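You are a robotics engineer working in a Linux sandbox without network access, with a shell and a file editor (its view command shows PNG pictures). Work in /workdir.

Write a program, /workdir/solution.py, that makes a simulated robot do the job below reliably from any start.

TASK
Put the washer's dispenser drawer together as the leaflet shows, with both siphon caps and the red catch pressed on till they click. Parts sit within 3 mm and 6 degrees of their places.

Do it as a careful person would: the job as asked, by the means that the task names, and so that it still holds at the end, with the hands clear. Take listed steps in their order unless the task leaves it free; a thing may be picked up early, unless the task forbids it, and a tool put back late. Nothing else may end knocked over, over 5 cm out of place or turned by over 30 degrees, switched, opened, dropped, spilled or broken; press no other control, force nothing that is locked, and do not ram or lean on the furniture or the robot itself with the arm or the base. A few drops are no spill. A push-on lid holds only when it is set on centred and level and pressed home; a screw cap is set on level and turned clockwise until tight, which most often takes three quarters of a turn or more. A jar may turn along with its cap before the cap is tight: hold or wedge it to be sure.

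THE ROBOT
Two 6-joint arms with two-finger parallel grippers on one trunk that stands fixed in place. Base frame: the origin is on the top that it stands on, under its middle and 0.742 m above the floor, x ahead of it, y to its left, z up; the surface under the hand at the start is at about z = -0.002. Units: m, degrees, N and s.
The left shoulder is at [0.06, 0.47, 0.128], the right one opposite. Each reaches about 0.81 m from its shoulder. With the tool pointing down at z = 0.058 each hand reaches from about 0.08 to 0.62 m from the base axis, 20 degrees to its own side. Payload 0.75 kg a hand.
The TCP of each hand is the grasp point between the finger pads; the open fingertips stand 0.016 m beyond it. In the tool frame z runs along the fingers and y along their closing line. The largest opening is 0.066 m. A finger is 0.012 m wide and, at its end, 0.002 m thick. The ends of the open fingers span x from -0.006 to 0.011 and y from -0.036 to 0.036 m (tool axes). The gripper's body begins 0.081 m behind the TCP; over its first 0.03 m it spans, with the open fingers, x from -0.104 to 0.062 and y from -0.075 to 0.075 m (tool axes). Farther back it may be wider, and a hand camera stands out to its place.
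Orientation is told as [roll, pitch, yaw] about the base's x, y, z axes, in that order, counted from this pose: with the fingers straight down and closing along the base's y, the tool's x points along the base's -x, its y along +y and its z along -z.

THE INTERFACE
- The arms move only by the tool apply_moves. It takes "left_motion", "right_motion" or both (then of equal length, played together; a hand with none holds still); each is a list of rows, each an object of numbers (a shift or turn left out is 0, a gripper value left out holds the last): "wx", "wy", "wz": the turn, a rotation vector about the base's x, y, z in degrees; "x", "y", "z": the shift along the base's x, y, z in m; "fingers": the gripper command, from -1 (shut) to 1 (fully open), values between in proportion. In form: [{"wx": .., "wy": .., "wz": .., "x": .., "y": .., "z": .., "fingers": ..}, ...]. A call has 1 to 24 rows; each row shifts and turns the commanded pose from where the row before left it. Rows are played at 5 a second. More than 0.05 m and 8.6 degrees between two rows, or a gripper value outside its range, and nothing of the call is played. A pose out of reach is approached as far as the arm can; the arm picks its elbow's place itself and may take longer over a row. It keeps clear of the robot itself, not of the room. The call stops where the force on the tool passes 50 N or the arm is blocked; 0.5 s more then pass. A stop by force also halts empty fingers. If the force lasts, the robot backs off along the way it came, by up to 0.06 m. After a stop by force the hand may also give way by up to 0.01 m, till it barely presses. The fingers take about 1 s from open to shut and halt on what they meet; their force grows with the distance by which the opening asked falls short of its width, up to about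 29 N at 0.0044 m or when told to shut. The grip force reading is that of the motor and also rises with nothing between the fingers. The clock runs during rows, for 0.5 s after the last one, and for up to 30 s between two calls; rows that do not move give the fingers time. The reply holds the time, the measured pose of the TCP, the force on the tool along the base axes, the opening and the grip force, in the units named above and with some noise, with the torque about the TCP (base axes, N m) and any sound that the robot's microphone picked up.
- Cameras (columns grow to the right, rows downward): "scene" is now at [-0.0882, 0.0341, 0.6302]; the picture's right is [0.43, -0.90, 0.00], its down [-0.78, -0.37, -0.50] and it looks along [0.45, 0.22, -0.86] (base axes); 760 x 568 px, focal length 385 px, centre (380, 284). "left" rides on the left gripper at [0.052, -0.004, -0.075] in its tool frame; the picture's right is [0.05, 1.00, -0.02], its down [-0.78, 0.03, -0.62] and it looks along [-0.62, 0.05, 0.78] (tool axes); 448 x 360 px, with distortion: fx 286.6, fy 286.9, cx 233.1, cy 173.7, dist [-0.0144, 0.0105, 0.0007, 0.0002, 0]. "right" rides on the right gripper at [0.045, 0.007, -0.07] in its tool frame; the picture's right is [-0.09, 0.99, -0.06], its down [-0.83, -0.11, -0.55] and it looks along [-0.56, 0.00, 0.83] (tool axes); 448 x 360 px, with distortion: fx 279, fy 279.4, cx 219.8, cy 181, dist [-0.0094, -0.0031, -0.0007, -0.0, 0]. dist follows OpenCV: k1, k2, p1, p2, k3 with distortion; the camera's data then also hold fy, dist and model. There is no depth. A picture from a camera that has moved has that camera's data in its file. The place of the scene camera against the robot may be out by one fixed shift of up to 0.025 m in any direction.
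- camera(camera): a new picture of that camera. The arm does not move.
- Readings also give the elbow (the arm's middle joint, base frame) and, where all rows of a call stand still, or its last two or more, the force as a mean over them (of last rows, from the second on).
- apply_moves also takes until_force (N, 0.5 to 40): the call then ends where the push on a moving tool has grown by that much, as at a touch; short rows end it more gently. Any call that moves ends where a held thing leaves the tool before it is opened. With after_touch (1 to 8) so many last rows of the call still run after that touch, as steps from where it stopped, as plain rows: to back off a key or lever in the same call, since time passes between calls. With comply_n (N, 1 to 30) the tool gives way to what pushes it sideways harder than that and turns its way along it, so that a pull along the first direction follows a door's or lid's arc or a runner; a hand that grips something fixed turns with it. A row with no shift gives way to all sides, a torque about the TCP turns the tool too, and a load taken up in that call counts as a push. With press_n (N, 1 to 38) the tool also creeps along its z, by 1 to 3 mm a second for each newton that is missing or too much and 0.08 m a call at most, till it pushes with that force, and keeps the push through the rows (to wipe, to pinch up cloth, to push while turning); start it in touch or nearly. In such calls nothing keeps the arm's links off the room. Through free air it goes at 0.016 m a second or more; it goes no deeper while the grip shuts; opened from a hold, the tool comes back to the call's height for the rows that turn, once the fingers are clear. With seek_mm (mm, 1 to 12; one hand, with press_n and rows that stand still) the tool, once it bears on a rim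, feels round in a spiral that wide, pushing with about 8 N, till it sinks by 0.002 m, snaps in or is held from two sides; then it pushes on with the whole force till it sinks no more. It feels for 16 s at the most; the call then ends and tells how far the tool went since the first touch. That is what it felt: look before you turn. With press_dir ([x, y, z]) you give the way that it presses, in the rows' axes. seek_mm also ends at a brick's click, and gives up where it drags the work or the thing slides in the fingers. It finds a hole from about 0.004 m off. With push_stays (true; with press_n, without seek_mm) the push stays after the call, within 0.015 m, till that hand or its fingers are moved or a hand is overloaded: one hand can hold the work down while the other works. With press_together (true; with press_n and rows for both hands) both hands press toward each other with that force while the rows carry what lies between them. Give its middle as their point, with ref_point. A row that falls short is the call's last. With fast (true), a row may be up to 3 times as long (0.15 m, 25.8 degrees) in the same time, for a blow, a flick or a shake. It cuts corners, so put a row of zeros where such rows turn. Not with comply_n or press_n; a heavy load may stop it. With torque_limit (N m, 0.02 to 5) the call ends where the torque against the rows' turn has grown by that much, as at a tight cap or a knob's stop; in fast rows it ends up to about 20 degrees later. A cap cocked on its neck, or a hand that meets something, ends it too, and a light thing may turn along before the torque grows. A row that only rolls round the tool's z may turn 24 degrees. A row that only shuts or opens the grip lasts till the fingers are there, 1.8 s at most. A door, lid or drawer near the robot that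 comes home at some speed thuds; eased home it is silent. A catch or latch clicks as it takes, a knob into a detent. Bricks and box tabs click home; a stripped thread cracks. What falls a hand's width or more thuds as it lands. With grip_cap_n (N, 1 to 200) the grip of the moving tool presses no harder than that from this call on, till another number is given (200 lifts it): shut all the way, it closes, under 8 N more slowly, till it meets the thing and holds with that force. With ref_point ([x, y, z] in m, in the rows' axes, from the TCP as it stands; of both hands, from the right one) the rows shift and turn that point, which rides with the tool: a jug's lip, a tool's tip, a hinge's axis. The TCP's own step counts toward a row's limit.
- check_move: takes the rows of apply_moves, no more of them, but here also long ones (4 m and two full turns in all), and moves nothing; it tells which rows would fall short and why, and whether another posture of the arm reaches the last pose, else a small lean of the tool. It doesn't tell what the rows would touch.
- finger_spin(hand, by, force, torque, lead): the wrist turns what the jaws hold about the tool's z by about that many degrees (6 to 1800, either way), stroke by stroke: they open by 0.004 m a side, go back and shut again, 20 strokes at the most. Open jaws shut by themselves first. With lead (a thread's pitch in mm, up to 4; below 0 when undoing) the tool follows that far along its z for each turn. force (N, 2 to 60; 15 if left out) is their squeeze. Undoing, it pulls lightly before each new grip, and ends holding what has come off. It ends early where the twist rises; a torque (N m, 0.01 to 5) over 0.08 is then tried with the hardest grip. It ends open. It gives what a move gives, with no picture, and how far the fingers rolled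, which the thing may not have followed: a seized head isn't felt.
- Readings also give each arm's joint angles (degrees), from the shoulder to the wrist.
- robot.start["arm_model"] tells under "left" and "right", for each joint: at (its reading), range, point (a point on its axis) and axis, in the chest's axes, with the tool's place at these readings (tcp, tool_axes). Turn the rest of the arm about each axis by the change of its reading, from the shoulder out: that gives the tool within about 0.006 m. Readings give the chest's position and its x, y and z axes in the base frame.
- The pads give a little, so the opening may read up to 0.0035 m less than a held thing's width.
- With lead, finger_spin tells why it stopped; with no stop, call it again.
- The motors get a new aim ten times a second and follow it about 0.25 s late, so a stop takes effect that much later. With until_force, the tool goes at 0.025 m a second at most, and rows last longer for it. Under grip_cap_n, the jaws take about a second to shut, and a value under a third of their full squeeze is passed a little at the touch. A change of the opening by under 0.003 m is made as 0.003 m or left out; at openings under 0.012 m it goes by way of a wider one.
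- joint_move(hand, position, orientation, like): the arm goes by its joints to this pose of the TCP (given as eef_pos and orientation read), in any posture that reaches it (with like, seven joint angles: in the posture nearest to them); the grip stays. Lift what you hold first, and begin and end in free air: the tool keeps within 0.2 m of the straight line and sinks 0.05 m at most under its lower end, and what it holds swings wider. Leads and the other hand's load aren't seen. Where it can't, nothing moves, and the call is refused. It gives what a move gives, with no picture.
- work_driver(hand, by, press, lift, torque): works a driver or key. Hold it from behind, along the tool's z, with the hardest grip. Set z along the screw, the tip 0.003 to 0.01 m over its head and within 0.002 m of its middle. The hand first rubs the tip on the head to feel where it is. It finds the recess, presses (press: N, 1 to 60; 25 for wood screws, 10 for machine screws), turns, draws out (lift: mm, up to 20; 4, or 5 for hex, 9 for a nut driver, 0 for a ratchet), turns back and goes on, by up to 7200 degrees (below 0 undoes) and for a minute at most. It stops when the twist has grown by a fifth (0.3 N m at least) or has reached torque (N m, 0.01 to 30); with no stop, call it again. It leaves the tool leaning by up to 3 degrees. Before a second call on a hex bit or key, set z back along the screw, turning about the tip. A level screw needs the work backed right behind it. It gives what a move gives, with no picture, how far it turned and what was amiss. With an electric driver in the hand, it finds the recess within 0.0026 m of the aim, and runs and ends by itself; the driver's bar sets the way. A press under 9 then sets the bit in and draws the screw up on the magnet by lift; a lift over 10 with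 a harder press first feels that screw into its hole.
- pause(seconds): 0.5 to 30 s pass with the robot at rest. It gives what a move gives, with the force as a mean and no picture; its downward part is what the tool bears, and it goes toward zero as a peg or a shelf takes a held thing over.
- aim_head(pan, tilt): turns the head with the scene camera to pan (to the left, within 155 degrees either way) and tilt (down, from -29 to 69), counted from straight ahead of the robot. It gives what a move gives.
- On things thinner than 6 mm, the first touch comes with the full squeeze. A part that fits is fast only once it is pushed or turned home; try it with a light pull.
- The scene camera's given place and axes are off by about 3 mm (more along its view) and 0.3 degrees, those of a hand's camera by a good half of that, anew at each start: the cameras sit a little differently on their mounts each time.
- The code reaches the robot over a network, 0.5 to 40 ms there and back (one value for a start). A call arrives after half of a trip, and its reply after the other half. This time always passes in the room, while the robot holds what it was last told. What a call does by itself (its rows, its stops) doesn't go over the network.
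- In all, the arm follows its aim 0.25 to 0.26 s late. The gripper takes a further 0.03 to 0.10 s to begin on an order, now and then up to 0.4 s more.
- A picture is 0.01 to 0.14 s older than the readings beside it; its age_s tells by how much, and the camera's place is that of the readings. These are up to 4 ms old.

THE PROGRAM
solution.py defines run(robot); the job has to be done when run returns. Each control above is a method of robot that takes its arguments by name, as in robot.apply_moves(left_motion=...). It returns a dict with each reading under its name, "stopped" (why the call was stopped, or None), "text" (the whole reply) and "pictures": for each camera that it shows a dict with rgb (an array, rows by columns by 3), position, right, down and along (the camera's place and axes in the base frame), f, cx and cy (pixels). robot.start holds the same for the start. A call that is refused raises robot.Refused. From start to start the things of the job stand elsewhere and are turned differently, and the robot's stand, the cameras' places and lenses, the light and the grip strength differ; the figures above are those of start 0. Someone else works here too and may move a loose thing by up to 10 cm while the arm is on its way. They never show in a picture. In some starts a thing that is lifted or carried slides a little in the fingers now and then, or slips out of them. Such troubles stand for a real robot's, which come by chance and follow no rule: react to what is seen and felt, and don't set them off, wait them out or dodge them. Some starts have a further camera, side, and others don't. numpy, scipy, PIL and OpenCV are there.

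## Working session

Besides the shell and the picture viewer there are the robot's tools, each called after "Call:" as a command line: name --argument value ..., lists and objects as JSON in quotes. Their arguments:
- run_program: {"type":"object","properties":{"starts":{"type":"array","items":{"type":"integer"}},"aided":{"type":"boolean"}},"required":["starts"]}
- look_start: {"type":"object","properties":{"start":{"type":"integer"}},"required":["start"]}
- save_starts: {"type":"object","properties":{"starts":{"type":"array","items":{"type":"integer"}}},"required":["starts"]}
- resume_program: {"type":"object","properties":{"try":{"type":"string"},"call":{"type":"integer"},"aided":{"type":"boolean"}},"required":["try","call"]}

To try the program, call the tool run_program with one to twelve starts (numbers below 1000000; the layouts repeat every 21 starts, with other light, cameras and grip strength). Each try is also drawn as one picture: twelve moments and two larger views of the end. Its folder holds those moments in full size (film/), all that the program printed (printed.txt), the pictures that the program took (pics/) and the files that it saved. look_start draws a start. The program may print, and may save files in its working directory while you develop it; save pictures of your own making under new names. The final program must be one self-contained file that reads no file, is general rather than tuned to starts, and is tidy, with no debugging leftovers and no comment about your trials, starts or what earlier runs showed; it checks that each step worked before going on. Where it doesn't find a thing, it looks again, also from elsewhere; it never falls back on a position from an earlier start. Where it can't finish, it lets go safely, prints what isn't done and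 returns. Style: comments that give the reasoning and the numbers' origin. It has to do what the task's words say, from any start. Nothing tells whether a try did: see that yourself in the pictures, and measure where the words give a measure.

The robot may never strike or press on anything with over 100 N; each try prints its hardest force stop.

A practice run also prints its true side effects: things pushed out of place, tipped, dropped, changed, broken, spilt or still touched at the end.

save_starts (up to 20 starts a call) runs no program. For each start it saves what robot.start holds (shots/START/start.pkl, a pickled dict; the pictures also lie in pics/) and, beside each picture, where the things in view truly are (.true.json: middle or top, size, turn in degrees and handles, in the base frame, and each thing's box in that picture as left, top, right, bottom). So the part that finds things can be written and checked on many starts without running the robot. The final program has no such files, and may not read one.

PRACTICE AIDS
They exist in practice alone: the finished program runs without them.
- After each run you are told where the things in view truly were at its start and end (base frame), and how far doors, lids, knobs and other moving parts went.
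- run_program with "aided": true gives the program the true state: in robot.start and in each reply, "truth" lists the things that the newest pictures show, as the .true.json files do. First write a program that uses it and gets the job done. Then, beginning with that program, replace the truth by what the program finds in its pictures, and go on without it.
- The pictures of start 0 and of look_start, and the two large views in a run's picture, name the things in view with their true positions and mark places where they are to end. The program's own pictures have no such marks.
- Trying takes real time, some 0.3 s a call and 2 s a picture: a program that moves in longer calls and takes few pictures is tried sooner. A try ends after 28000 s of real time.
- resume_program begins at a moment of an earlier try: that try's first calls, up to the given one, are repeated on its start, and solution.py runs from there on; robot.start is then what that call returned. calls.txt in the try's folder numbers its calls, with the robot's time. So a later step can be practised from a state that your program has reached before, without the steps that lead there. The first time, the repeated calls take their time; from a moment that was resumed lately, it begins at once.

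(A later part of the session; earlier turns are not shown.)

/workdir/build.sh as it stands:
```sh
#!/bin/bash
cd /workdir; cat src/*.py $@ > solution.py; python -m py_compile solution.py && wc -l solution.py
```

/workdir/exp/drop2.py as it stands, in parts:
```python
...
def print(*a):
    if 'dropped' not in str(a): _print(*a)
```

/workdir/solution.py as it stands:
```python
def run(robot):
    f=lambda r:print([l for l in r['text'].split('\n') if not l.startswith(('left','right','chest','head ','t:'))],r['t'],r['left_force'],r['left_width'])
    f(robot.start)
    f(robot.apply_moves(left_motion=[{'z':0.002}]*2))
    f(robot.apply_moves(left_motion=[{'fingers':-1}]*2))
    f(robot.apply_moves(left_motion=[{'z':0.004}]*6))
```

```bash
cd /workdir && ./build.sh && cmp solution.py final_037.py && echo same && wc -l solution.py && python -c "import ast;ast.parse(open('solution.py').read())" && head -60 solution.py
```

```text
2436 solution.py
same
2436 solution.py
"""Puts the washer's dispenser drawer together in the leaflet's order: gate, catch, the two
inserts, the two siphon caps, fascia.

The fits have about a millimetre of play, while the arms' readings are millimetres and degrees
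off. So everything is steered by the hands' cameras: the edges of simple models of the parts are
fitted to each picture, and one filter keeps both the parts' poses and the arms' errors.

Job.advance looks at how things stand and does the one thing that a step needs next: search,
pick, turn the part over, insert or press. Whatever goes wrong raises Trouble and leads back
there, so a part that was moved or has slipped is simply found and taken again.
"""

import collections
import copy
import functools
import itertools
import math
import re

import cv2
import numpy as np
from scipy import ndimage
from scipy.spatial import ConvexHull
from scipy.spatial.transform import Rotation

MM = 0.001
DEG = math.pi / 180
UP = np.array([0.0, 0.0, 1.0])


# ----------------------------------------------------------------------------------------
# Poses (4 x 4 matrices, metres and radians)
# ----------------------------------------------------------------------------------------

def unit(v):
    v = np.asarray(v, float)
    return v / (np.linalg.norm(v, axis=-1, keepdims=True) + 1e-12)


def turn(vector):
    """Rotation matrix of a rotation vector."""
    return cv2.Rodrigues(np.asarray(vector, float))[0]


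def turn_vector(matrix):
    return Rotation.from_matrix(matrix).as_rotvec()


def turn_x(a):
    c, s = math.cos(a), math.sin(a)
    return np.array([[1, 0, 0], [0, c, -s], [0, s, c]])


def turn_y(a):
    c, s = math.cos(a), math.sin(a)
    return np.array([[c, 0, s], [0, 1, 0], [-s, 0, c]])


def turn_z(a):
    c, s = math.cos(a), math.sin(a)
```

Call:
run_program --starts '[431,432,433,434,435,436,437,438,439,440]'

```text
start 431: the program ran to its end; ended at 644 s after 531 calls; force stops 0; side effects: none; picture: runs/045_start431/film.png
truly, at the start (base frame, m): dispenser drawer middle [0.246, 0.091, 0.019], turned -176.0 degrees; softener insert middle [0.196, 0.397, 0.014], turned 61.0 degrees; bleach insert middle [0.354, 0.292, 0.014], turned -156.0 degrees; liquid gate middle [0.396, 0.05, 0.023], turned 84.0 degrees; fascia panel middle [0.169, -0.129, 0.025], turned -135.0 degrees; softener siphon cap middle [0.342, -0.228, 0.003], turned -173.0 degrees; bleach siphon cap middle [0.271, 0.527, 0.003], turned -160.0 degrees; release catch middle [0.134, 0.22, 0.001], turned -47.0 degrees; dispenser drawer leaflet middle [0.602, 0.153, 0.118], turned -95.0 degrees
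truly, at the end (base frame, m): dispenser drawer middle [0.247, 0.084, 0.019], turned -174.0 degrees; softener insert middle [0.212, 0.12, 0.018], turned 6.0 degrees; bleach insert middle [0.219, 0.052, 0.018], turned 6.0 degrees; liquid gate middle [0.276, 0.065, 0.021], turned 6.0 degrees; fascia panel middle [0.238, 0.176, 0.028], turned -174.0 degrees; softener siphon cap middle [0.212, 0.12, 0.029], turned -84.0 degrees; bleach siphon cap middle [0.219, 0.052, 0.029], turned 7.0 degrees; release catch middle [0.223, 0.011, 0.031], turned 7.0 degrees

start 432: the program ran to its end; ended at 776 s after 646 calls; force stops 0; side effects: none; picture: runs/045_start432/film.png
truly, at the start (base frame, m): dispenser drawer middle [0.386, 0.205, 0.021], turned -95.0 degrees; softener insert middle [0.217, -0.085, 0.016], turned 159.0 degrees; bleach insert middle [0.301, 0.382, 0.016], turned 142.0 degrees; liquid gate middle [0.233, 0.16, 0.025], turned 82.0 degrees; fascia panel middle [0.117, 0.015, 0.028], turned -94.0 degrees; softener siphon cap middle [0.305, -0.062, 0.003], turned -63.0 degrees; bleach siphon cap middle [0.335, 0.074, 0.003], turned 86.0 degrees; release catch middle [0.245, 0.283, 0.002], turned -130.0 degrees; descaler sachets box middle [0.583, 0.638, 0.027], turned -87.0 degrees
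truly, at the end (base frame, m): dispenser drawer middle [0.391, 0.203, 0.021], turned -95.0 degrees; softener insert middle [0.346, 0.171, 0.02], turned 85.0 degrees; bleach insert middle [0.421, 0.165, 0.02], turned -95.0 degrees; liquid gate middle [0.418, 0.23, 0.023], turned -95.0 degrees; fascia panel middle [0.289, 0.211, 0.031], turned -95.0 degrees; softener siphon cap middle [0.346, 0.171, 0.033], turned 110.0 degrees; bleach siphon cap middle [0.421, 0.165, 0.033], turned 55.0 degrees; release catch middle [0.466, 0.161, 0.035], turned 85.0 degrees; slotted block middle [0.234, 0.16, 0.003], turned -98.0 degrees; descaler sachets box middle [0.583, 0.638, 0.027], turned -87.0 degrees
Trying again: the right arm fell short

start 433: the program ran to its end; ended at 763 s after 627 calls; force stops 0; side effects: none; picture: runs/045_start433/film.png
truly, at the start (base frame, m): dispenser drawer middle [0.138, 0.118, 0.022], turned -164.0 degrees; softener insert middle [0.285, -0.009, 0.016], turned 173.0 degrees; bleach insert middle [0.262, 0.411, 0.016], turned -161.0 degrees; liquid gate middle [0.22, 0.314, 0.026], turned -28.0 degrees; fascia panel middle [0.372, -0.027, 0.028], turned 84.0 degrees; softener siphon cap middle [0.27, 0.142, 0.004], turned -70.0 degrees; bleach siphon cap middle [0.198, 0.424, 0.004], turned -88.0 degrees; release catch middle [0.135, -0.022, 0.002], turned 166.0 degrees; slotted block middle [0.22, 0.314, 0.003], turned 152.0 degrees; dispenser drawer leaflet middle [0.52, 0.182, 0.118], turned -93.0 degrees
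truly, at the end (base frame, m): dispenser drawer middle [0.138, 0.115, 0.022], turned -165.0 degrees; softener insert middle [0.094, 0.147, 0.021], turned 15.0 degrees; bleach insert middle [0.113, 0.076, 0.021], turned 15.0 degrees; liquid gate middle [0.173, 0.098, 0.024], turned 15.0 degrees; fascia panel middle [0.112, 0.214, 0.031], turned -165.0 degrees; softener siphon cap middle [0.094, 0.147, 0.033], turned -165.0 degrees; bleach siphon cap middle [0.113, 0.076, 0.033], turned -121.0 degrees; release catch middle [0.124, 0.031, 0.035], turned -166.0 degrees; slotted block middle [0.22, 0.314, 0.003], turned 152.0 degrees; descaler sachets box middle [0.429, 0.726, 0.077], turned -91.0 degrees; dispenser drawer leaflet middle [0.52, 0.182, 0.118], turned -93.0 degrees

start 434: the program ran to its end; ended at 781 s after 660 calls; force stops 0; side effects: none; picture: runs/045_start434/film.png
truly, at the start (base frame, m): dispenser drawer middle [0.375, 0.205, 0.022], turned -174.0 degrees; softener insert middle [0.262, 0.417, 0.017], turned 101.0 degrees; bleach insert middle [0.083, 0.255, 0.017], turned 67.0 degrees; liquid gate middle [0.299, -0.071, 0.026], turned 122.0 degrees; fascia panel middle [0.204, -0.26, 0.029], turned 104.0 degrees; softener siphon cap middle [0.162, -0.04, 0.004], turned 3.0 degrees; bleach siphon cap middle [0.423, -0.127, 0.004], turned -154.0 degrees; release catch middle [0.301, 0.043, 0.002], turned -10.0 degrees; slotted block middle [0.299, -0.071, 0.003], turned -58.0 degrees; dispenser drawer leaflet middle [0.653, 0.104, 0.119], turned -87.0 degrees; descaler sachets box middle [0.556, 0.578, 0.069], turned -98.0 degrees
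truly, at the end (base frame, m): dispenser drawer middle [0.384, 0.198, 0.022], turned -174.0 degrees; softener insert middle [0.344, 0.237, 0.021], turned -174.0 degrees; bleach insert middle [0.353, 0.163, 0.021], turned -174.0 degrees; liquid gate middle [0.416, 0.177, 0.024], turned -174.0 degrees; fascia panel middle [0.372, 0.302, 0.032], turned -174.0 degrees; softener siphon cap middle [0.344, 0.237, 0.034], turned -171.0 degrees; bleach siphon cap middle [0.353, 0.163, 0.034], turned -170.0 degrees; descaler sachets box middle [0.556, 0.578, 0.069], turned -98.0 degrees; slotted block middle [0.299, -0.071, 0.003], turned -58.0 degrees

start 435: the program ran to its end; ended at 723 s after 633 calls; force stops 0; side effects: none; picture: runs/045_start435/film.png
truly, at the start (base frame, m): dispenser drawer middle [0.4, 0.105, 0.027], turned 104.0 degrees; softener insert middle [0.186, 0.289, 0.022], turned 86.0 degrees; bleach insert middle [0.083, 0.293, 0.022], turned 123.0 degrees; liquid gate middle [0.352, -0.08, 0.031], turned 89.0 degrees; fascia panel middle [0.168, -0.227, 0.034], turned -38.0 degrees; softener siphon cap middle [0.204, 0.039, 0.009], turned -86.0 degrees; bleach siphon cap middle [0.358, 0.243, 0.009], turned 92.0 degrees; release catch middle [0.43, 0.3, 0.007], turned -139.0 degrees; slotted block middle [0.352, -0.08, 0.008], turned -91.0 degrees; dispenser drawer leaflet middle [0.609, 0.154, 0.123], turned -84.0 degrees
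truly, at the end (base frame, m): dispenser drawer middle [0.369, 0.123, 0.027], turned 104.0 degrees; softener insert middle [0.403, 0.167, 0.026], turned 104.0 degrees; bleach insert middle [0.331, 0.149, 0.026], turned 104.0 degrees; liquid gate middle [0.353, 0.088, 0.029], turned 103.0 degrees; fascia panel middle [0.47, 0.148, 0.037], turned 104.0 degrees; softener siphon cap middle [0.403, 0.167, 0.039], turned 180.0 degrees; bleach siphon cap middle [0.331, 0.149, 0.039], turned 179.0 degrees; release catch middle [0.285, 0.139, 0.041], turned 102.0 degrees; descaler sachets box middle [0.512, 0.674, 0.075], turned -117.0 degrees; slotted block middle [0.352, -0.08, 0.008], turned -91.0 degrees

start 436: the program ran to its end; ended at 1166 s after 974 calls; force stops 0; side effects: none; picture: runs/045_start436/film.png
truly, at the start (base frame, m): dispenser drawer middle [0.181, 0.09, 0.02], turned 175.0 degrees; softener insert middle [0.313, -0.103, 0.015], turned 4.0 degrees; bleach insert middle [0.27, 0.329, 0.015], turned 40.0 degrees; liquid gate middle [0.368, 0.031, 0.024], turned -115.0 degrees; fascia panel middle [0.146, -0.169, 0.026], turned 33.0 degrees; softener siphon cap middle [0.066, 0.313, 0.003], turned -31.0 degrees; bleach siphon cap middle [0.297, 0.239, 0.003], turned -91.0 degrees; release catch middle [0.308, -0.293, 0.001], turned 91.0 degrees
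truly, at the end (base frame, m): dispenser drawer middle [0.191, 0.059, 0.02], turned 173.0 degrees; softener insert middle [0.162, 0.104, 0.019], turned 173.0 degrees; bleach insert middle [0.153, 0.033, 0.019], turned 83.0 degrees; liquid gate middle [0.217, 0.032, 0.022], turned 173.0 degrees; fascia panel middle [0.203, 0.158, 0.029], turned 173.0 degrees; softener siphon cap middle [0.162, 0.104, 0.031], turned 51.0 degrees; bleach siphon cap middle [0.153, 0.033, 0.031], turned -22.0 degrees; descaler sachets box middle [0.618, 0.658, 0.053], turned -46.0 degrees
Trying again: the fascia doesn't go in

start 437: the program ran to its end; ended at 707 s after 580 calls; force stops 0; side effects: none; picture: runs/045_start437/film.png
truly, at the start (base frame, m): dispenser drawer middle [0.265, 0.147, 0.028], turned 97.0 degrees; softener insert middle [0.339, -0.078, 0.023], turned 140.0 degrees; bleach insert middle [0.282, 0.313, 0.023], turned -133.0 degrees; liquid gate middle [0.04, 0.12, 0.032], turned 17.0 degrees; fascia panel middle [0.126, -0.293, 0.035], turned 120.0 degrees; softener siphon cap middle [0.095, 0.267, 0.009], turned 4.0 degrees; bleach siphon cap middle [0.01, 0.293, 0.009], turned -31.0 degrees; release catch middle [0.065, -0.07, 0.008], turned 139.0 degrees; descaler sachets box middle [0.522, 0.572, 0.078], turned -133.0 degrees; dispenser drawer leaflet middle [0.507, 0.159, 0.136], turned -91.0 degrees
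truly, at the end (base frame, m): dispenser drawer middle [0.27, 0.141, 0.028], turned 95.0 degrees; softener insert middle [0.312, 0.181, 0.027], turned 95.0 degrees; bleach insert middle [0.235, 0.174, 0.027], turned -175.0 degrees; liquid gate middle [0.247, 0.109, 0.03], turned -85.0 degrees; fascia panel middle [0.376, 0.15, 0.038], turned 95.0 degrees; softener siphon cap middle [0.312, 0.181, 0.04], turned -175.0 degrees; bleach siphon cap middle [0.235, 0.174, 0.04], turned 170.0 degrees; release catch middle [0.186, 0.171, 0.042], turned 94.0 degrees; descaler sachets box middle [0.522, 0.572, 0.078], turned -133.0 degrees; dispenser drawer leaflet middle [0.507, 0.159, 0.136], turned -91.0 degrees

start 438: the program ran to its end; ended at 603 s after 542 calls; force stops 0; side effects: none; picture: runs/045_start438/film.png
truly, at the start (base frame, m): dispenser drawer middle [0.416, 0.211, 0.024], turned -12.0 degrees; softener insert middle [0.203, 0.023, 0.019], turned 156.0 degrees; bleach insert middle [0.361, 0.359, 0.019], turned -52.0 degrees; liquid gate middle [0.466, 0.048, 0.028], turned 57.0 degrees; fascia panel middle [0.115, 0.007, 0.03], turned -62.0 degrees; softener siphon cap middle [0.269, 0.146, 0.007], turned 80.0 degrees; bleach siphon cap middle [0.245, 0.324, 0.007], turned -11.0 degrees; release catch middle [0.425, -0.124, 0.006], turned -144.0 degrees
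truly, at the end (base frame, m): dispenser drawer middle [0.415, 0.213, 0.024], turned -13.0 degrees; softener insert middle [0.438, 0.167, 0.023], turned -13.0 degrees; bleach insert middle [0.453, 0.233, 0.023], turned -103.0 degrees; liquid gate middle [0.393, 0.241, 0.026], turned 166.0 degrees; fascia panel middle [0.393, 0.121, 0.033], turned -13.0 degrees; softener siphon cap middle [0.438, 0.167, 0.034], turned 75.0 degrees; bleach siphon cap middle [0.453, 0.233, 0.034], turned 64.0 degrees; release catch middle [0.462, 0.275, 0.036], turned -13.0 degrees

start 439: the program ran to its end; ended at 969 s after 774 calls; force stops 0; side effects: none; picture: runs/045_start439/film.png
truly, at the start (base frame, m): dispenser drawer middle [0.202, -0.062, 0.021], turned 173.0 degrees; softener insert middle [0.198, 0.267, 0.016], turned -45.0 degrees; bleach insert middle [0.139, 0.158, 0.016], turned 139.0 degrees; liquid gate middle [0.369, -0.036, 0.024], turned -98.0 degrees; fascia panel middle [0.485, -0.02, 0.027], turned 70.0 degrees; softener siphon cap middle [0.39, 0.33, 0.004], turned -96.0 degrees; bleach siphon cap middle [0.308, 0.202, 0.004], turned 134.0 degrees; release catch middle [0.206, 0.078, 0.002], turned 174.0 degrees; slotted block middle [0.369, -0.036, 0.003], turned -99.0 degrees; dispenser drawer leaflet middle [0.66, -0.056, 0.13], turned -99.0 degrees
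truly, at the end (base frame, m): dispenser drawer middle [0.201, -0.072, 0.021], turned 174.0 degrees; softener insert middle [0.174, -0.029, 0.02], turned 174.0 degrees; bleach insert middle [0.166, -0.097, 0.02], turned 84.0 degrees; liquid gate middle [0.227, -0.097, 0.023], turned -6.0 degrees; fascia panel middle [0.212, 0.025, 0.03], turned 174.0 degrees; softener siphon cap middle [0.174, -0.029, 0.031], turned 25.0 degrees; bleach siphon cap middle [0.166, -0.097, 0.031], turned 51.0 degrees; release catch middle [0.161, -0.141, 0.033], turned -6.0 degrees
Trying again: the catch isn't where it was
Trying again: the catch isn't where it was
Trying again: the catch isn't where it was
Trying again: stopped in row 4 (left hand): the held thing left the tool; the commanded pose is now the measured one

start 440: the program ran to its end; ended at 763 s after 644 calls; force stops 0; side effects: none; picture: runs/045_start440/film.png
truly, at the start (base frame, m): dispenser drawer middle [0.226, 0.1, 0.022], turned 107.0 degrees; softener insert middle [0.462, 0.161, 0.017], turned 86.0 degrees; bleach insert middle [0.445, 0.285, 0.017], turned 129.0 degrees; liquid gate middle [0.351, -0.054, 0.026], turned 76.0 degrees; fascia panel middle [0.183, -0.11, 0.029], turned 3.0 degrees; softener siphon cap middle [0.332, 0.317, 0.003], turned 175.0 degrees; bleach siphon cap middle [0.42, 0.093, 0.003], turned 12.0 degrees; release catch middle [0.284, 0.235, 0.002], turned -39.0 degrees; slotted block middle [0.351, -0.054, 0.003], turned -104.0 degrees; dispenser drawer leaflet middle [0.638, 0.127, 0.13], turned -87.0 degrees
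truly, at the end (base frame, m): dispenser drawer middle [0.225, 0.101, 0.022], turned 107.0 degrees; softener insert middle [0.257, 0.149, 0.021], turned 107.0 degrees; bleach insert middle [0.184, 0.126, 0.021], turned -163.0 degrees; liquid gate middle [0.21, 0.064, 0.024], turned -73.0 degrees; fascia panel middle [0.328, 0.133, 0.032], turned 107.0 degrees; softener siphon cap middle [0.257, 0.149, 0.034], turned 2.0 degrees; bleach siphon cap middle [0.184, 0.126, 0.034], turned 17.0 degrees; release catch middle [0.137, 0.112, 0.036], turned -73.0 degrees
Trying again: the gate lies otherwise than planned
```

```bash
cd /workdir && cat tmp/judge.py | head -70; ls runs/045_start434 runs/045_start434/film; ls runs/045_start434/pics | tail -12; ls runs/045_start436/pics | tail -12; for s in 431 432 433 434 435 436 437 438 439 440; do echo == $s; cat runs/045_start$s/printed.txt; done
```

```text
import numpy as np
R={306:"0.395 0.203 0.021 -96|0.349 0.171 0.02 84|0.423 0.163 0.02 -96|0.422 0.229 0.023 -96|0.293 0.213 0.031 -96|0.349 0.171 0.033 0|0.423 0.163 0.033 0|0.469 0.159 0.035 83",
307:"0.139 0.118 0.022 -165|0.096 0.15 0.021 15|0.113 0.078 0.021 15|0.174 0.102 0.024 15|0.114 0.217 0.031 -165|0.096 0.15 0.033 0|0.113 0.078 0.033 0|0.125 0.034 0.035 -165",
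308:"0.377 0.205 0.022 -174|0.338 0.244 0.021 -174|0.346 0.169 0.021 -174|0.41 0.184 0.024 -174|0.366 0.309 0.032 -174|0.338 0.244 0.034 0|0.346 0.169 0.034 0|0.35 0.123 0.036 -173",
309:"0.363 0.105 0.027 114|0.388 0.155 0.026 114|0.32 0.124 0.026 114|0.353 0.068 0.029 114|0.457 0.148 0.037 114|0.388 0.155 0.039 0|0.32 0.124 0.039 0|0.277 0.105 0.041 114",
310:"0.182 0.089 0.02 174|0.153 0.133 0.019 174|0.145 0.062 0.019 174|0.208 0.063 0.022 174|0.192 0.188 0.029 174|0.153 0.133 0.031 0|0.145 0.062 0.031 0|0.141 0.018 0.033 175",
311:"0.271 0.142 0.028 96|0.312 0.182 0.027 96|0.235 0.175 0.027 -174|0.249 0.109 0.03 -84|0.377 0.153 0.038 96|0.312 0.182 0.04 0|0.235 0.175 0.04 0|0.187 0.17 0.042 95",
312:"0.416 0.213 0.024 -13|0.439 0.166 0.023 -13|0.453 0.234 0.023 -103|0.394 0.241 0.026 167|0.395 0.12 0.033 -12|0.439 0.166 0.034 0|0.453 0.234 0.034 0|0.463 0.275 0.036 -12",
313:"0.205 -0.076 0.021 173|0.178 -0.033 0.02 173|0.169 -0.102 0.02 173|0.23 -0.102 0.023 -7|0.218 0.02 0.03 173|0.178 -0.033 0.031 0|0.169 -0.102 0.031 0|0.163 -0.145 0.033 -8",
314:"0.217 0.094 0.022 100|0.255 0.136 0.021 100|0.179 0.123 0.021 100|0.197 0.059 0.024 -80|0.323 0.112 0.032 100|0.255 0.136 0.034 0|0.179 0.123 0.034 0|0.131 0.116 0.036 -80",
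315:"0.152 0.226 0.026 24|0.201 0.202 0.025 25|0.17 0.268 0.025 -156|0.116 0.235 0.028 -156|0.194 0.134 0.036 25|0.201 0.202 0.038 0|0.17 0.268 0.038 0|0.152 0.309 0.04 -155",
316:"0.269 0.095 0.021 64|0.318 0.106 0.02 64|0.258 0.135 0.02 -26|0.238 0.081 0.023 -116|0.353 0.055 0.03 64|0.318 0.106 0.031 0|0.258 0.135 0.031 0|0.22 0.155 0.033 63",
317:"0.136 0.132 0.021 163|0.116 0.181 0.02 163|0.095 0.112 0.02 -107|0.157 0.101 0.023 163|0.164 0.229 0.031 163|0.116 0.181 0.033 0|0.095 0.112 0.033 0|0.082 0.07 0.035 -17"}
P=np.array([(34,-41.5,-1),(34,30.5,-1),(-28.5,23.5,2),(0,-100.2,9.7),(34,-41.5,11.2),(34,30.5,11.2),(34,75.5,13.3)]);F=[180,90,180,360,0,0,180]
for k,v in R.items():
    A=np.array([x.split() for x in v.split('|')],float);a=np.radians(A[0,3]);c,s=np.cos(a),np.sin(a)
    L=(A[1:,:3]-A[0,:3])@np.array([[c,-s,0],[s,c,0],[0,0,1]])*1e3;sc=(L*P).sum()/(P*P).sum()
    print(k,'s %.3f'%sc,'mm',np.linalg.norm(L-sc*P,axis=1).round(1),'deg',[int((t-A[0,3]+f/2)%f-f/2) for t,f in zip(A[1:,3],F) if f])
runs/045_start434:
calls.txt
film
film.png
pics
printed.txt
solution.py

runs/045_start434/film:
00_0s.png
01_40s.png
02_69s.png
03_114s.png
04_141s.png
05_202s.png
06_252s.png
07_349s.png
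08_433s.png
09_601s.png
10_702s.png
11_781s.png
657_left.json
657_left.png
658_right.json
658_right.png
684_left.json
684_left.png
685_right.json
685_right.png
703_left.json
703_left.png
704_right.json
704_right.png
973_left.json
973_left.png
980_left.json
980_left.png
989_left.json
989_left.png
990_right.json
990_right.png
992_left.json
992_left.png
993_right.json
993_right.png
== 431
== 432
Trying again: the right arm fell short
== 433
== 434
== 435
== 436
Trying again: the fascia doesn't go in
== 437
== 438
== 439
Trying again: the catch isn't where it was
Trying again: the catch isn't where it was
Trying again: the catch isn't where it was
Trying again: stopped in row 4 (left hand): the held thing left the tool; the commanded pose is now the measured one
== 440
Trying again: the gate lies otherwise than planned
```

View /workdir/runs/045_start434/film.png

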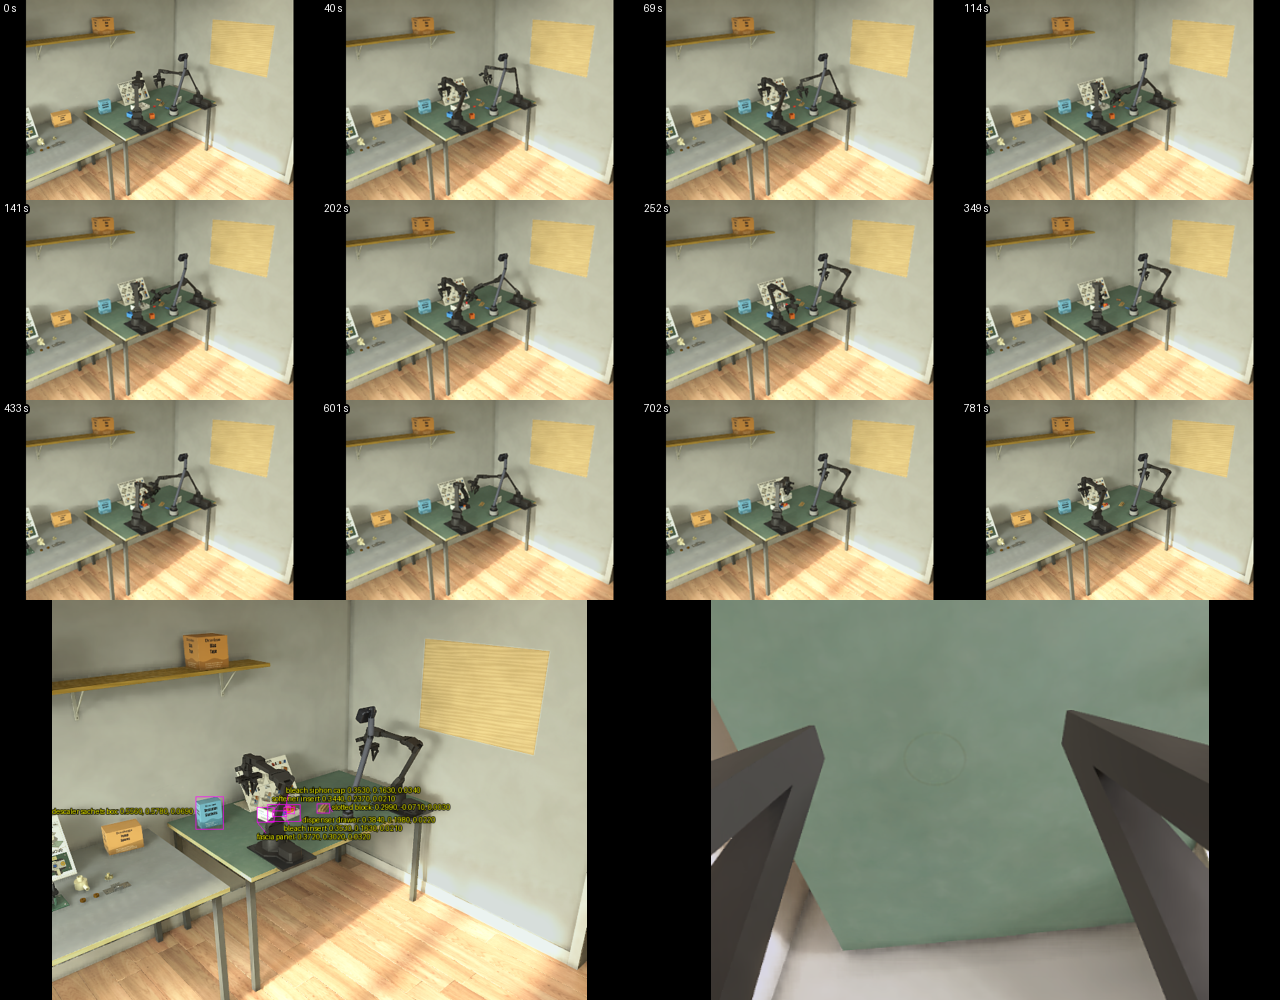

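View /workdir/runs/045_start436/film.png

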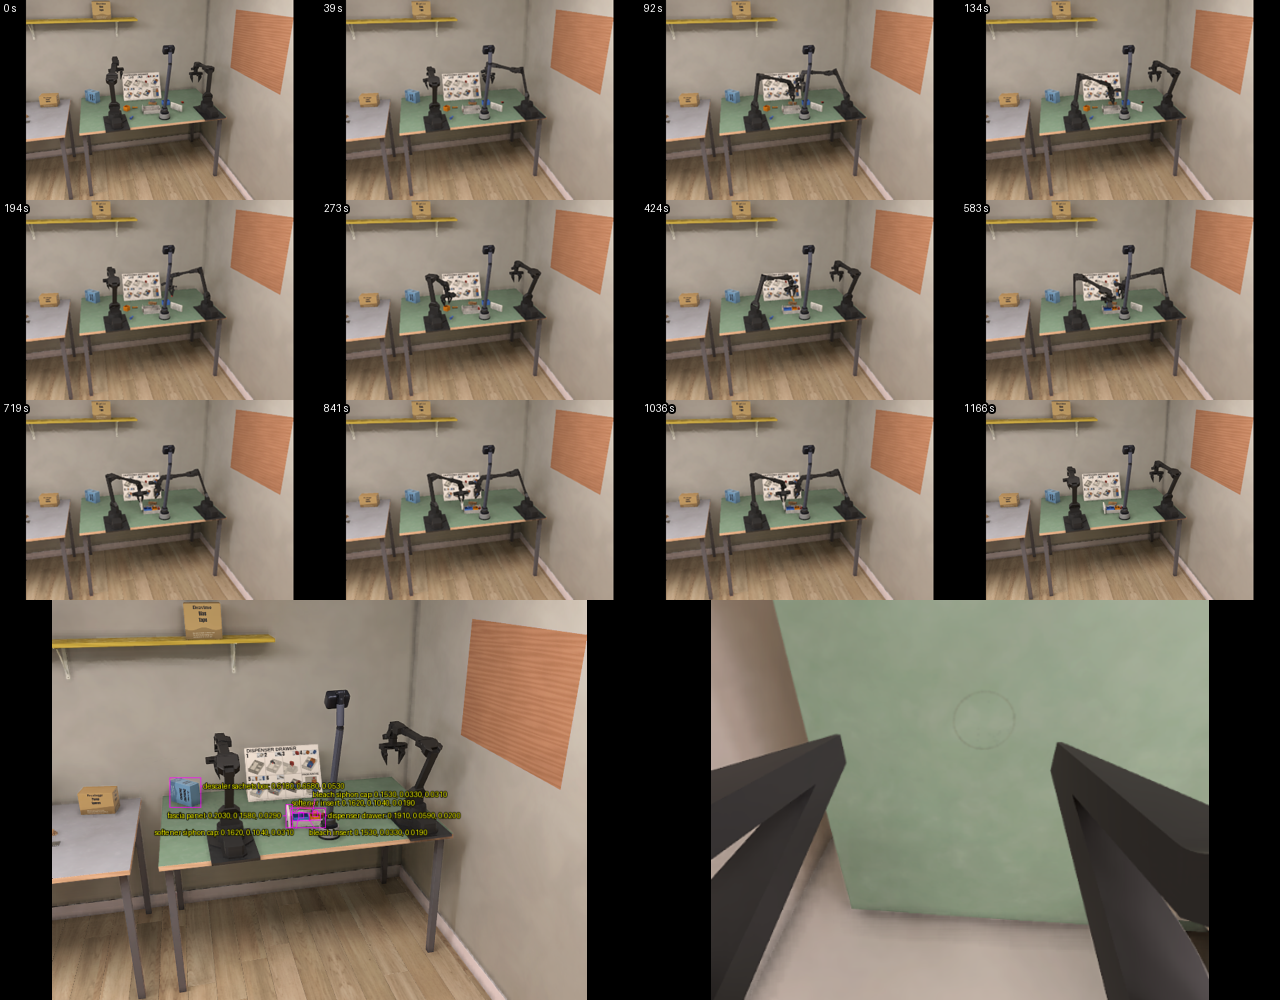

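```bash
cd /workdir && cat > tmp/judge45.py <<'E'
import numpy as np
R={431:"0.247 0.084 0.019 -174|0.212 0.12 0.018 6|0.219 0.052 0.018 6|0.276 0.065 0.021 6|0.238 0.176 0.028 -174|0.212 0.12 0.029 0|0.219 0.052 0.029 0|0.223 0.011 0.031 7",
432:"0.391 0.203 0.021 -95|0.346 0.171 0.02 85|0.421 0.165 0.02 -95|0.418 0.23 0.023 -95|0.289 0.211 0.031 -95|0.346 0.171 0.033 0|0.421 0.165 0.033 0|0.466 0.161 0.035 85",
433:"0.138 0.115 0.022 -165|0.094 0.147 0.021 15|0.113 0.076 0.021 15|0.173 0.098 0.024 15|0.112 0.214 0.031 -165|0.094 0.147 0.033 0|0.113 0.076 0.033 0|0.124 0.031 0.035 -166",
434:"0.384 0.198 0.022 -174|0.344 0.237 0.021 -174|0.353 0.163 0.021 -174|0.416 0.177 0.024 -174|0.372 0.302 0.032 -174|0.344 0.237 0.034 0|0.353 0.163 0.034 0",
435:"0.369 0.123 0.027 104|0.403 0.167 0.026 104|0.331 0.149 0.026 104|0.353 0.088 0.029 103|0.47 0.148 0.037 104|0.403 0.167 0.039 0|0.331 0.149 0.039 0|0.285 0.139 0.041 102",
436:"0.191 0.059 0.02 173|0.162 0.104 0.019 173|0.153 0.033 0.019 83|0.217 0.032 0.022 173|0.203 0.158 0.029 173|0.162 0.104 0.031 0|0.153 0.033 0.031 0",
437:"0.27 0.141 0.028 95|0.312 0.181 0.027 95|0.235 0.174 0.027 -175|0.247 0.109 0.03 -85|0.376 0.15 0.038 95|0.312 0.181 0.04 0|0.235 0.174 0.04 0|0.186 0.171 0.042 94",
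438:"0.415 0.213 0.024 -13|0.438 0.167 0.023 -13|0.453 0.233 0.023 -103|0.393 0.241 0.026 166|0.393 0.121 0.033 -13|0.438 0.167 0.034 0|0.453 0.233 0.034 0|0.462 0.275 0.036 -13",
439:"0.201 -0.072 0.021 174|0.174 -0.029 0.02 174|0.166 -0.097 0.02 84|0.227 -0.097 0.023 -6|0.212 0.025 0.03 174|0.174 -0.029 0.031 0|0.166 -0.097 0.031 0|0.161 -0.141 0.033 -6",
440:"0.225 0.101 0.022 107|0.257 0.149 0.021 107|0.184 0.126 0.021 -163|0.21 0.064 0.024 -73|0.328 0.133 0.032 107|0.257 0.149 0.034 0|0.184 0.126 0.034 0|0.137 0.112 0.036 -73"}
P0=np.array([(34,-41.5,-1),(34,30.5,-1),(-28.5,23.5,2),(0,-100.2,9.7),(34,-41.5,11.2),(34,30.5,11.2),(34,75.5,13.3)]);F=[180,90,180,360,0,0,180]
for k,v in R.items():
    A=np.array([x.split() for x in v.split('|')],float);a=np.radians(A[0,3]);c,s=np.cos(a),np.sin(a)
    P=P0[:len(A)-1]
    L=(A[1:,:3]-A[0,:3])@np.array([[c,-s,0],[s,c,0],[0,0,1]])*1e3;sc=(L*P).sum()/(P*P).sum()
    print(k,'s %.3f'%sc,'mm',np.linalg.norm(L-sc*P,axis=1).round(1),'deg',[int((t-A[0,3]+f/2)%f-f/2) for t,f in zip(A[1:,3],F) if f])
E
python tmp/judge45.py; head -3 runs/045_start439/calls.txt | cut -c1-250; for s in 431 432 433 434 435 436 437 438 439 440; do echo == $s; grep -iE "click|thud|left the tool|crack|slid" runs/045_start$s/calls.txt | cut -c1-200; done
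python - <<'E'
from PIL import Image
fs=['runs/045_start434/pics/703_left.png','runs/045_start434/pics/704_right.png','runs/045_start434/pics/658_right.png','runs/045_start436/pics/992_left.png','runs/045_start436/pics/993_right.png','runs/045_start436/pics/990_right.png']
W=Image.new('RGB',(448*3,720))
for i,f in enumerate(fs): W.paste(Image.open(f).convert('RGB'),(448*(i%3),360*(i//3)))
W.save('tmp/end45.png')
E
```

```text
431 s 0.928 mm [1.1 0.7 0.4 0.9 1.1 0.8 0.3] deg [0, 0, 0, 0, 1]
432 s 1.034 mm [1.1 1.7 0.3 1.6 1.2 1.7 0.5] deg [0, 0, 0, 0, 0]
433 s 1.021 mm [0.5 0.5 1.5 1.  0.7 0.7 0.9] deg [0, 0, 0, 0, -1]
434 s 1.039 mm [0.4 0.9 0.2 1.2 0.5 0.9] deg [0, 0, 0, 0]
435 s 1.033 mm [1.  1.1 0.7 0.6 1.1 1.2 0.8] deg [0, 0, -1, 0, -2]
436 s 0.999 mm [0.4 0.6 0.6 0.8 0.5 0.6] deg [0, 0, 0, 0]
437 s 1.068 mm [1.  0.7 0.8 0.8 1.  0.7 1. ] deg [0, 0, 0, 0, -1]
438 s 0.946 mm [0.7 0.9 0.8 0.8 0.9 1.1 0.8] deg [0, 0, -1, 0, 0]
439 s 0.960 mm [1.3 0.9 1.2 1.7 1.5 1.2 0.8] deg [0, 0, 0, 0, 0]
440 s 1.071 mm [0.2 0.9 0.5 0.8 0.2 0.9 0.3] deg [0, 0, 0, 0, 0]
1 0.2 s check_move
2 3.8 s apply_moves
3 3.8 s check_move
== 431
== 432
== 433
== 434
== 435
== 436
== 437
== 438
== 439
== 440
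```

View /workdir/tmp/end45.png

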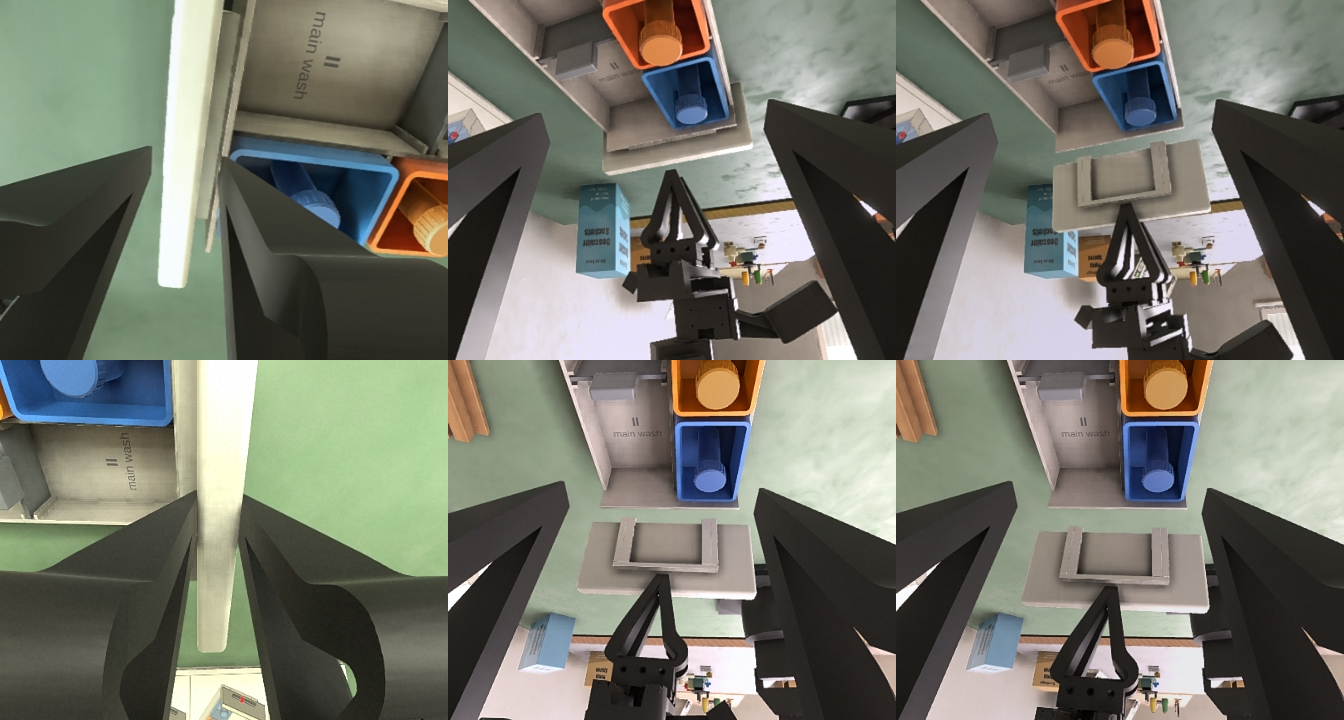

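```bash
cd /workdir && tail -2 runs/045_start434/calls.txt; tail -2 runs/045_start436/calls.txt; ls -d runs/03[89]* runs/04[0-4]*; cat runs/038*/solution.py | head -40; ls runs/045_start439/pics | grep png | sort -n | tr '\n' ' '
```

```text
659 778.4 s apply_moves
660 780.5 s apply_moves
973 1162.2 s check_move
974 1165.5 s apply_moves
runs/038_start427
runs/039_start427
runs/040_start429
runs/041_start427
runs/042_start427
runs/043_start427
runs/044_start427
import numpy as np,re
def run(robot):
    print(re.findall('heard.*',robot.start.get('text','')),robot.start.get('left_force'))
    T={}
    for c in ('left','right','scene'):
        T.update({t['name']:t for t in robot.camera(camera=c).get('truth') or []})
    D=T['dispenser drawer'];g=lambda t:np.array(t.get('centre',t.get('middle')))
    a=np.radians(D['yaw']);c,n=np.cos(a),np.sin(a);k=sum(D['size'])/.371
    for name,p in (('release catch',(34,75.5,13.4)),('softener siphon cap',(34,-41.5,11.2)),('bleach siphon cap',(34,30.5,11.2))):
        if name in T: print(name,((g(T[name])-g(D))@np.array([[c,-n,0],[n,c,0],[0,0,1]])*1e3-k*np.array(p)).round(1),T[name].get('tilt'))
000_left.png 000_right.png 000_scene.png 000_side.png 007_left.png 009_left.png 011_left.png 013_left.png 018_left.png 022_left.png 027_left.png 031_left.png 038_right.png 040_right.png 043_right.png 045_right.png 050_right.png 054_right.png 059_right.png 063_right.png 068_right.png 073_right.png 079_right.png 082_right.png 090_right.png 102_right.png 103_left.png 105_right.png 106_left.png 117_right.png 118_left.png 135_right.png 136_left.png 148_left.png 152_left.png 158_left.png 164_left.png 172_left.png 174_left.png 182_left.png 185_left.png 194_left.png 203_left.png 209_left.png 217_left.png 223_left.png 232_left.png 239_left.png 247_left.png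 250_left.png 258_left.png 264_left.png 268_left.png 273_left.png 278_left.png 282_left.png 288_left.png 294_left.png 296_left.png 304_left.png 307_left.png 317_left.png 326_left.png 328_left.png 336_left.png 341_left.png 343_left.png 375_left.png 379_left.png 398_left.png 409_right.png 411_right.png 418_right.png 424_right.png 427_right.png 434_right.png 449_right.png 458_left.png 465_left.png 467_left.png 474_left.png 479_left.png 481_left.png 489_left.png 511_left.png 516_left.png 524_left.png 526_left.png 533_left.png 543_left.png 544_right.png 547_left.png 548_right.png 563_left.png 564_right.png 586_left.png 587_right.png 598_right.png 614_right.png 622_left.png 629_left.png 631_left.png 639_left.png 648_left.png 649_right.png 651_left.png 652_right.png 660_left.png 661_right.png 682_left.png 683_right.png 692_right.png 709_right.png 714_right.png 721_right.png 723_right.png 730_right.png 737_right.png 746_right.png 756_left.png 758_left.png 766_left.png 776_left.png 777_right.png 779_left.png 780_right.png 798_left.png 799_right.png 817_left.png 818_right.png 826_left.png 
```

```bash
cd /workdir && cp runs/038_start427/solution.py solution.py && python - <<'E'
from PIL import Image, ImageDraw
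ns=[148,152,158,164,172,174,182,185,194,203,209,217,223,232,239,247,250,258,264,268,273,278,282,288,294,296,304,307,317,326,328,336,341,343,375,379]
W=Image.new('RGB',(224*6,180*6))
for i,n in enumerate(ns):
    im=Image.open('runs/045_start439/pics/%03d_left.png'%n).convert('RGB').resize((224,180));ImageDraw.Draw(im).text((3,3),str(n),fill=(255,255,0))
    W.paste(im,(224*(i%6),180*(i//6)))
W.save('tmp/c439.png')
E
```

```text
(no output)
```

Call:
resume_program --try "045_start434" --call 660 --aided true

```text
start 434: the program ran to its end; ended at 781 s after 3 calls; force stops 0; side effects: none; picture: runs/046_start434/film.png
truly, at the start (base frame, m): dispenser drawer middle [0.375, 0.205, 0.022], turned -174.0 degrees; softener insert middle [0.262, 0.417, 0.017], turned 101.0 degrees; bleach insert middle [0.083, 0.255, 0.017], turned 67.0 degrees; liquid gate middle [0.299, -0.071, 0.026], turned 122.0 degrees; fascia panel middle [0.204, -0.26, 0.029], turned 104.0 degrees; softener siphon cap middle [0.162, -0.04, 0.004], turned 3.0 degrees; bleach siphon cap middle [0.423, -0.127, 0.004], turned -154.0 degrees; release catch middle [0.301, 0.043, 0.002], turned -10.0 degrees; slotted block middle [0.299, -0.071, 0.003], turned -58.0 degrees; dispenser drawer leaflet middle [0.653, 0.104, 0.119], turned -87.0 degrees; descaler sachets box middle [0.556, 0.578, 0.069], turned -98.0 degrees
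truly, at the end (base frame, m): dispenser drawer middle [0.384, 0.198, 0.022], turned -174.0 degrees; softener insert middle [0.344, 0.237, 0.021], turned -174.0 degrees; bleach insert middle [0.353, 0.163, 0.021], turned -174.0 degrees; liquid gate middle [0.416, 0.177, 0.024], turned -174.0 degrees; fascia panel middle [0.372, 0.302, 0.032], turned -174.0 degrees; softener siphon cap middle [0.344, 0.237, 0.034], turned -171.0 degrees; bleach siphon cap middle [0.353, 0.163, 0.034], turned -170.0 degrees; descaler sachets box middle [0.556, 0.578, 0.069], turned -98.0 degrees; slotted block middle [0.299, -0.071, 0.003], turned -58.0 degrees
[] [3.0, -0.6, 0.8]
release catch [-0.1 -0.2 -0. ] 0
softener siphon cap [0.1 0.4 0.3] 0
bleach siphon cap [-1.1 -0.3  0.3] 0
```

Call:
resume_program --try "045_start436" --call 974 --aided true

```text
start 436: the program ran to its end; ended at 1166 s after 3 calls; force stops 0; side effects: none; picture: runs/047_start436/film.png
truly, at the start (base frame, m): dispenser drawer middle [0.181, 0.09, 0.02], turned 175.0 degrees; softener insert middle [0.313, -0.103, 0.015], turned 4.0 degrees; bleach insert middle [0.27, 0.329, 0.015], turned 40.0 degrees; liquid gate middle [0.368, 0.031, 0.024], turned -115.0 degrees; fascia panel middle [0.146, -0.169, 0.026], turned 33.0 degrees; softener siphon cap middle [0.066, 0.313, 0.003], turned -31.0 degrees; bleach siphon cap middle [0.297, 0.239, 0.003], turned -91.0 degrees; release catch middle [0.308, -0.293, 0.001], turned 91.0 degrees
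truly, at the end (base frame, m): dispenser drawer middle [0.191, 0.059, 0.02], turned 173.0 degrees; softener insert middle [0.162, 0.104, 0.019], turned 173.0 degrees; bleach insert middle [0.153, 0.033, 0.019], turned 83.0 degrees; fascia panel middle [0.203, 0.158, 0.029], turned 173.0 degrees; softener siphon cap middle [0.162, 0.104, 0.031], turned 51.0 degrees; bleach siphon cap middle [0.153, 0.033, 0.031], turned -22.0 degrees; descaler sachets box middle [0.618, 0.658, 0.053], turned -46.0 degrees
[] [3.7, -0.3, -0.4]
release catch [ 0.3 -0.4 -0.3] 0
softener siphon cap [ 0.5  0.1 -0.1] 0
bleach siphon cap [ 0.7  0.1 -0.1] 0
```

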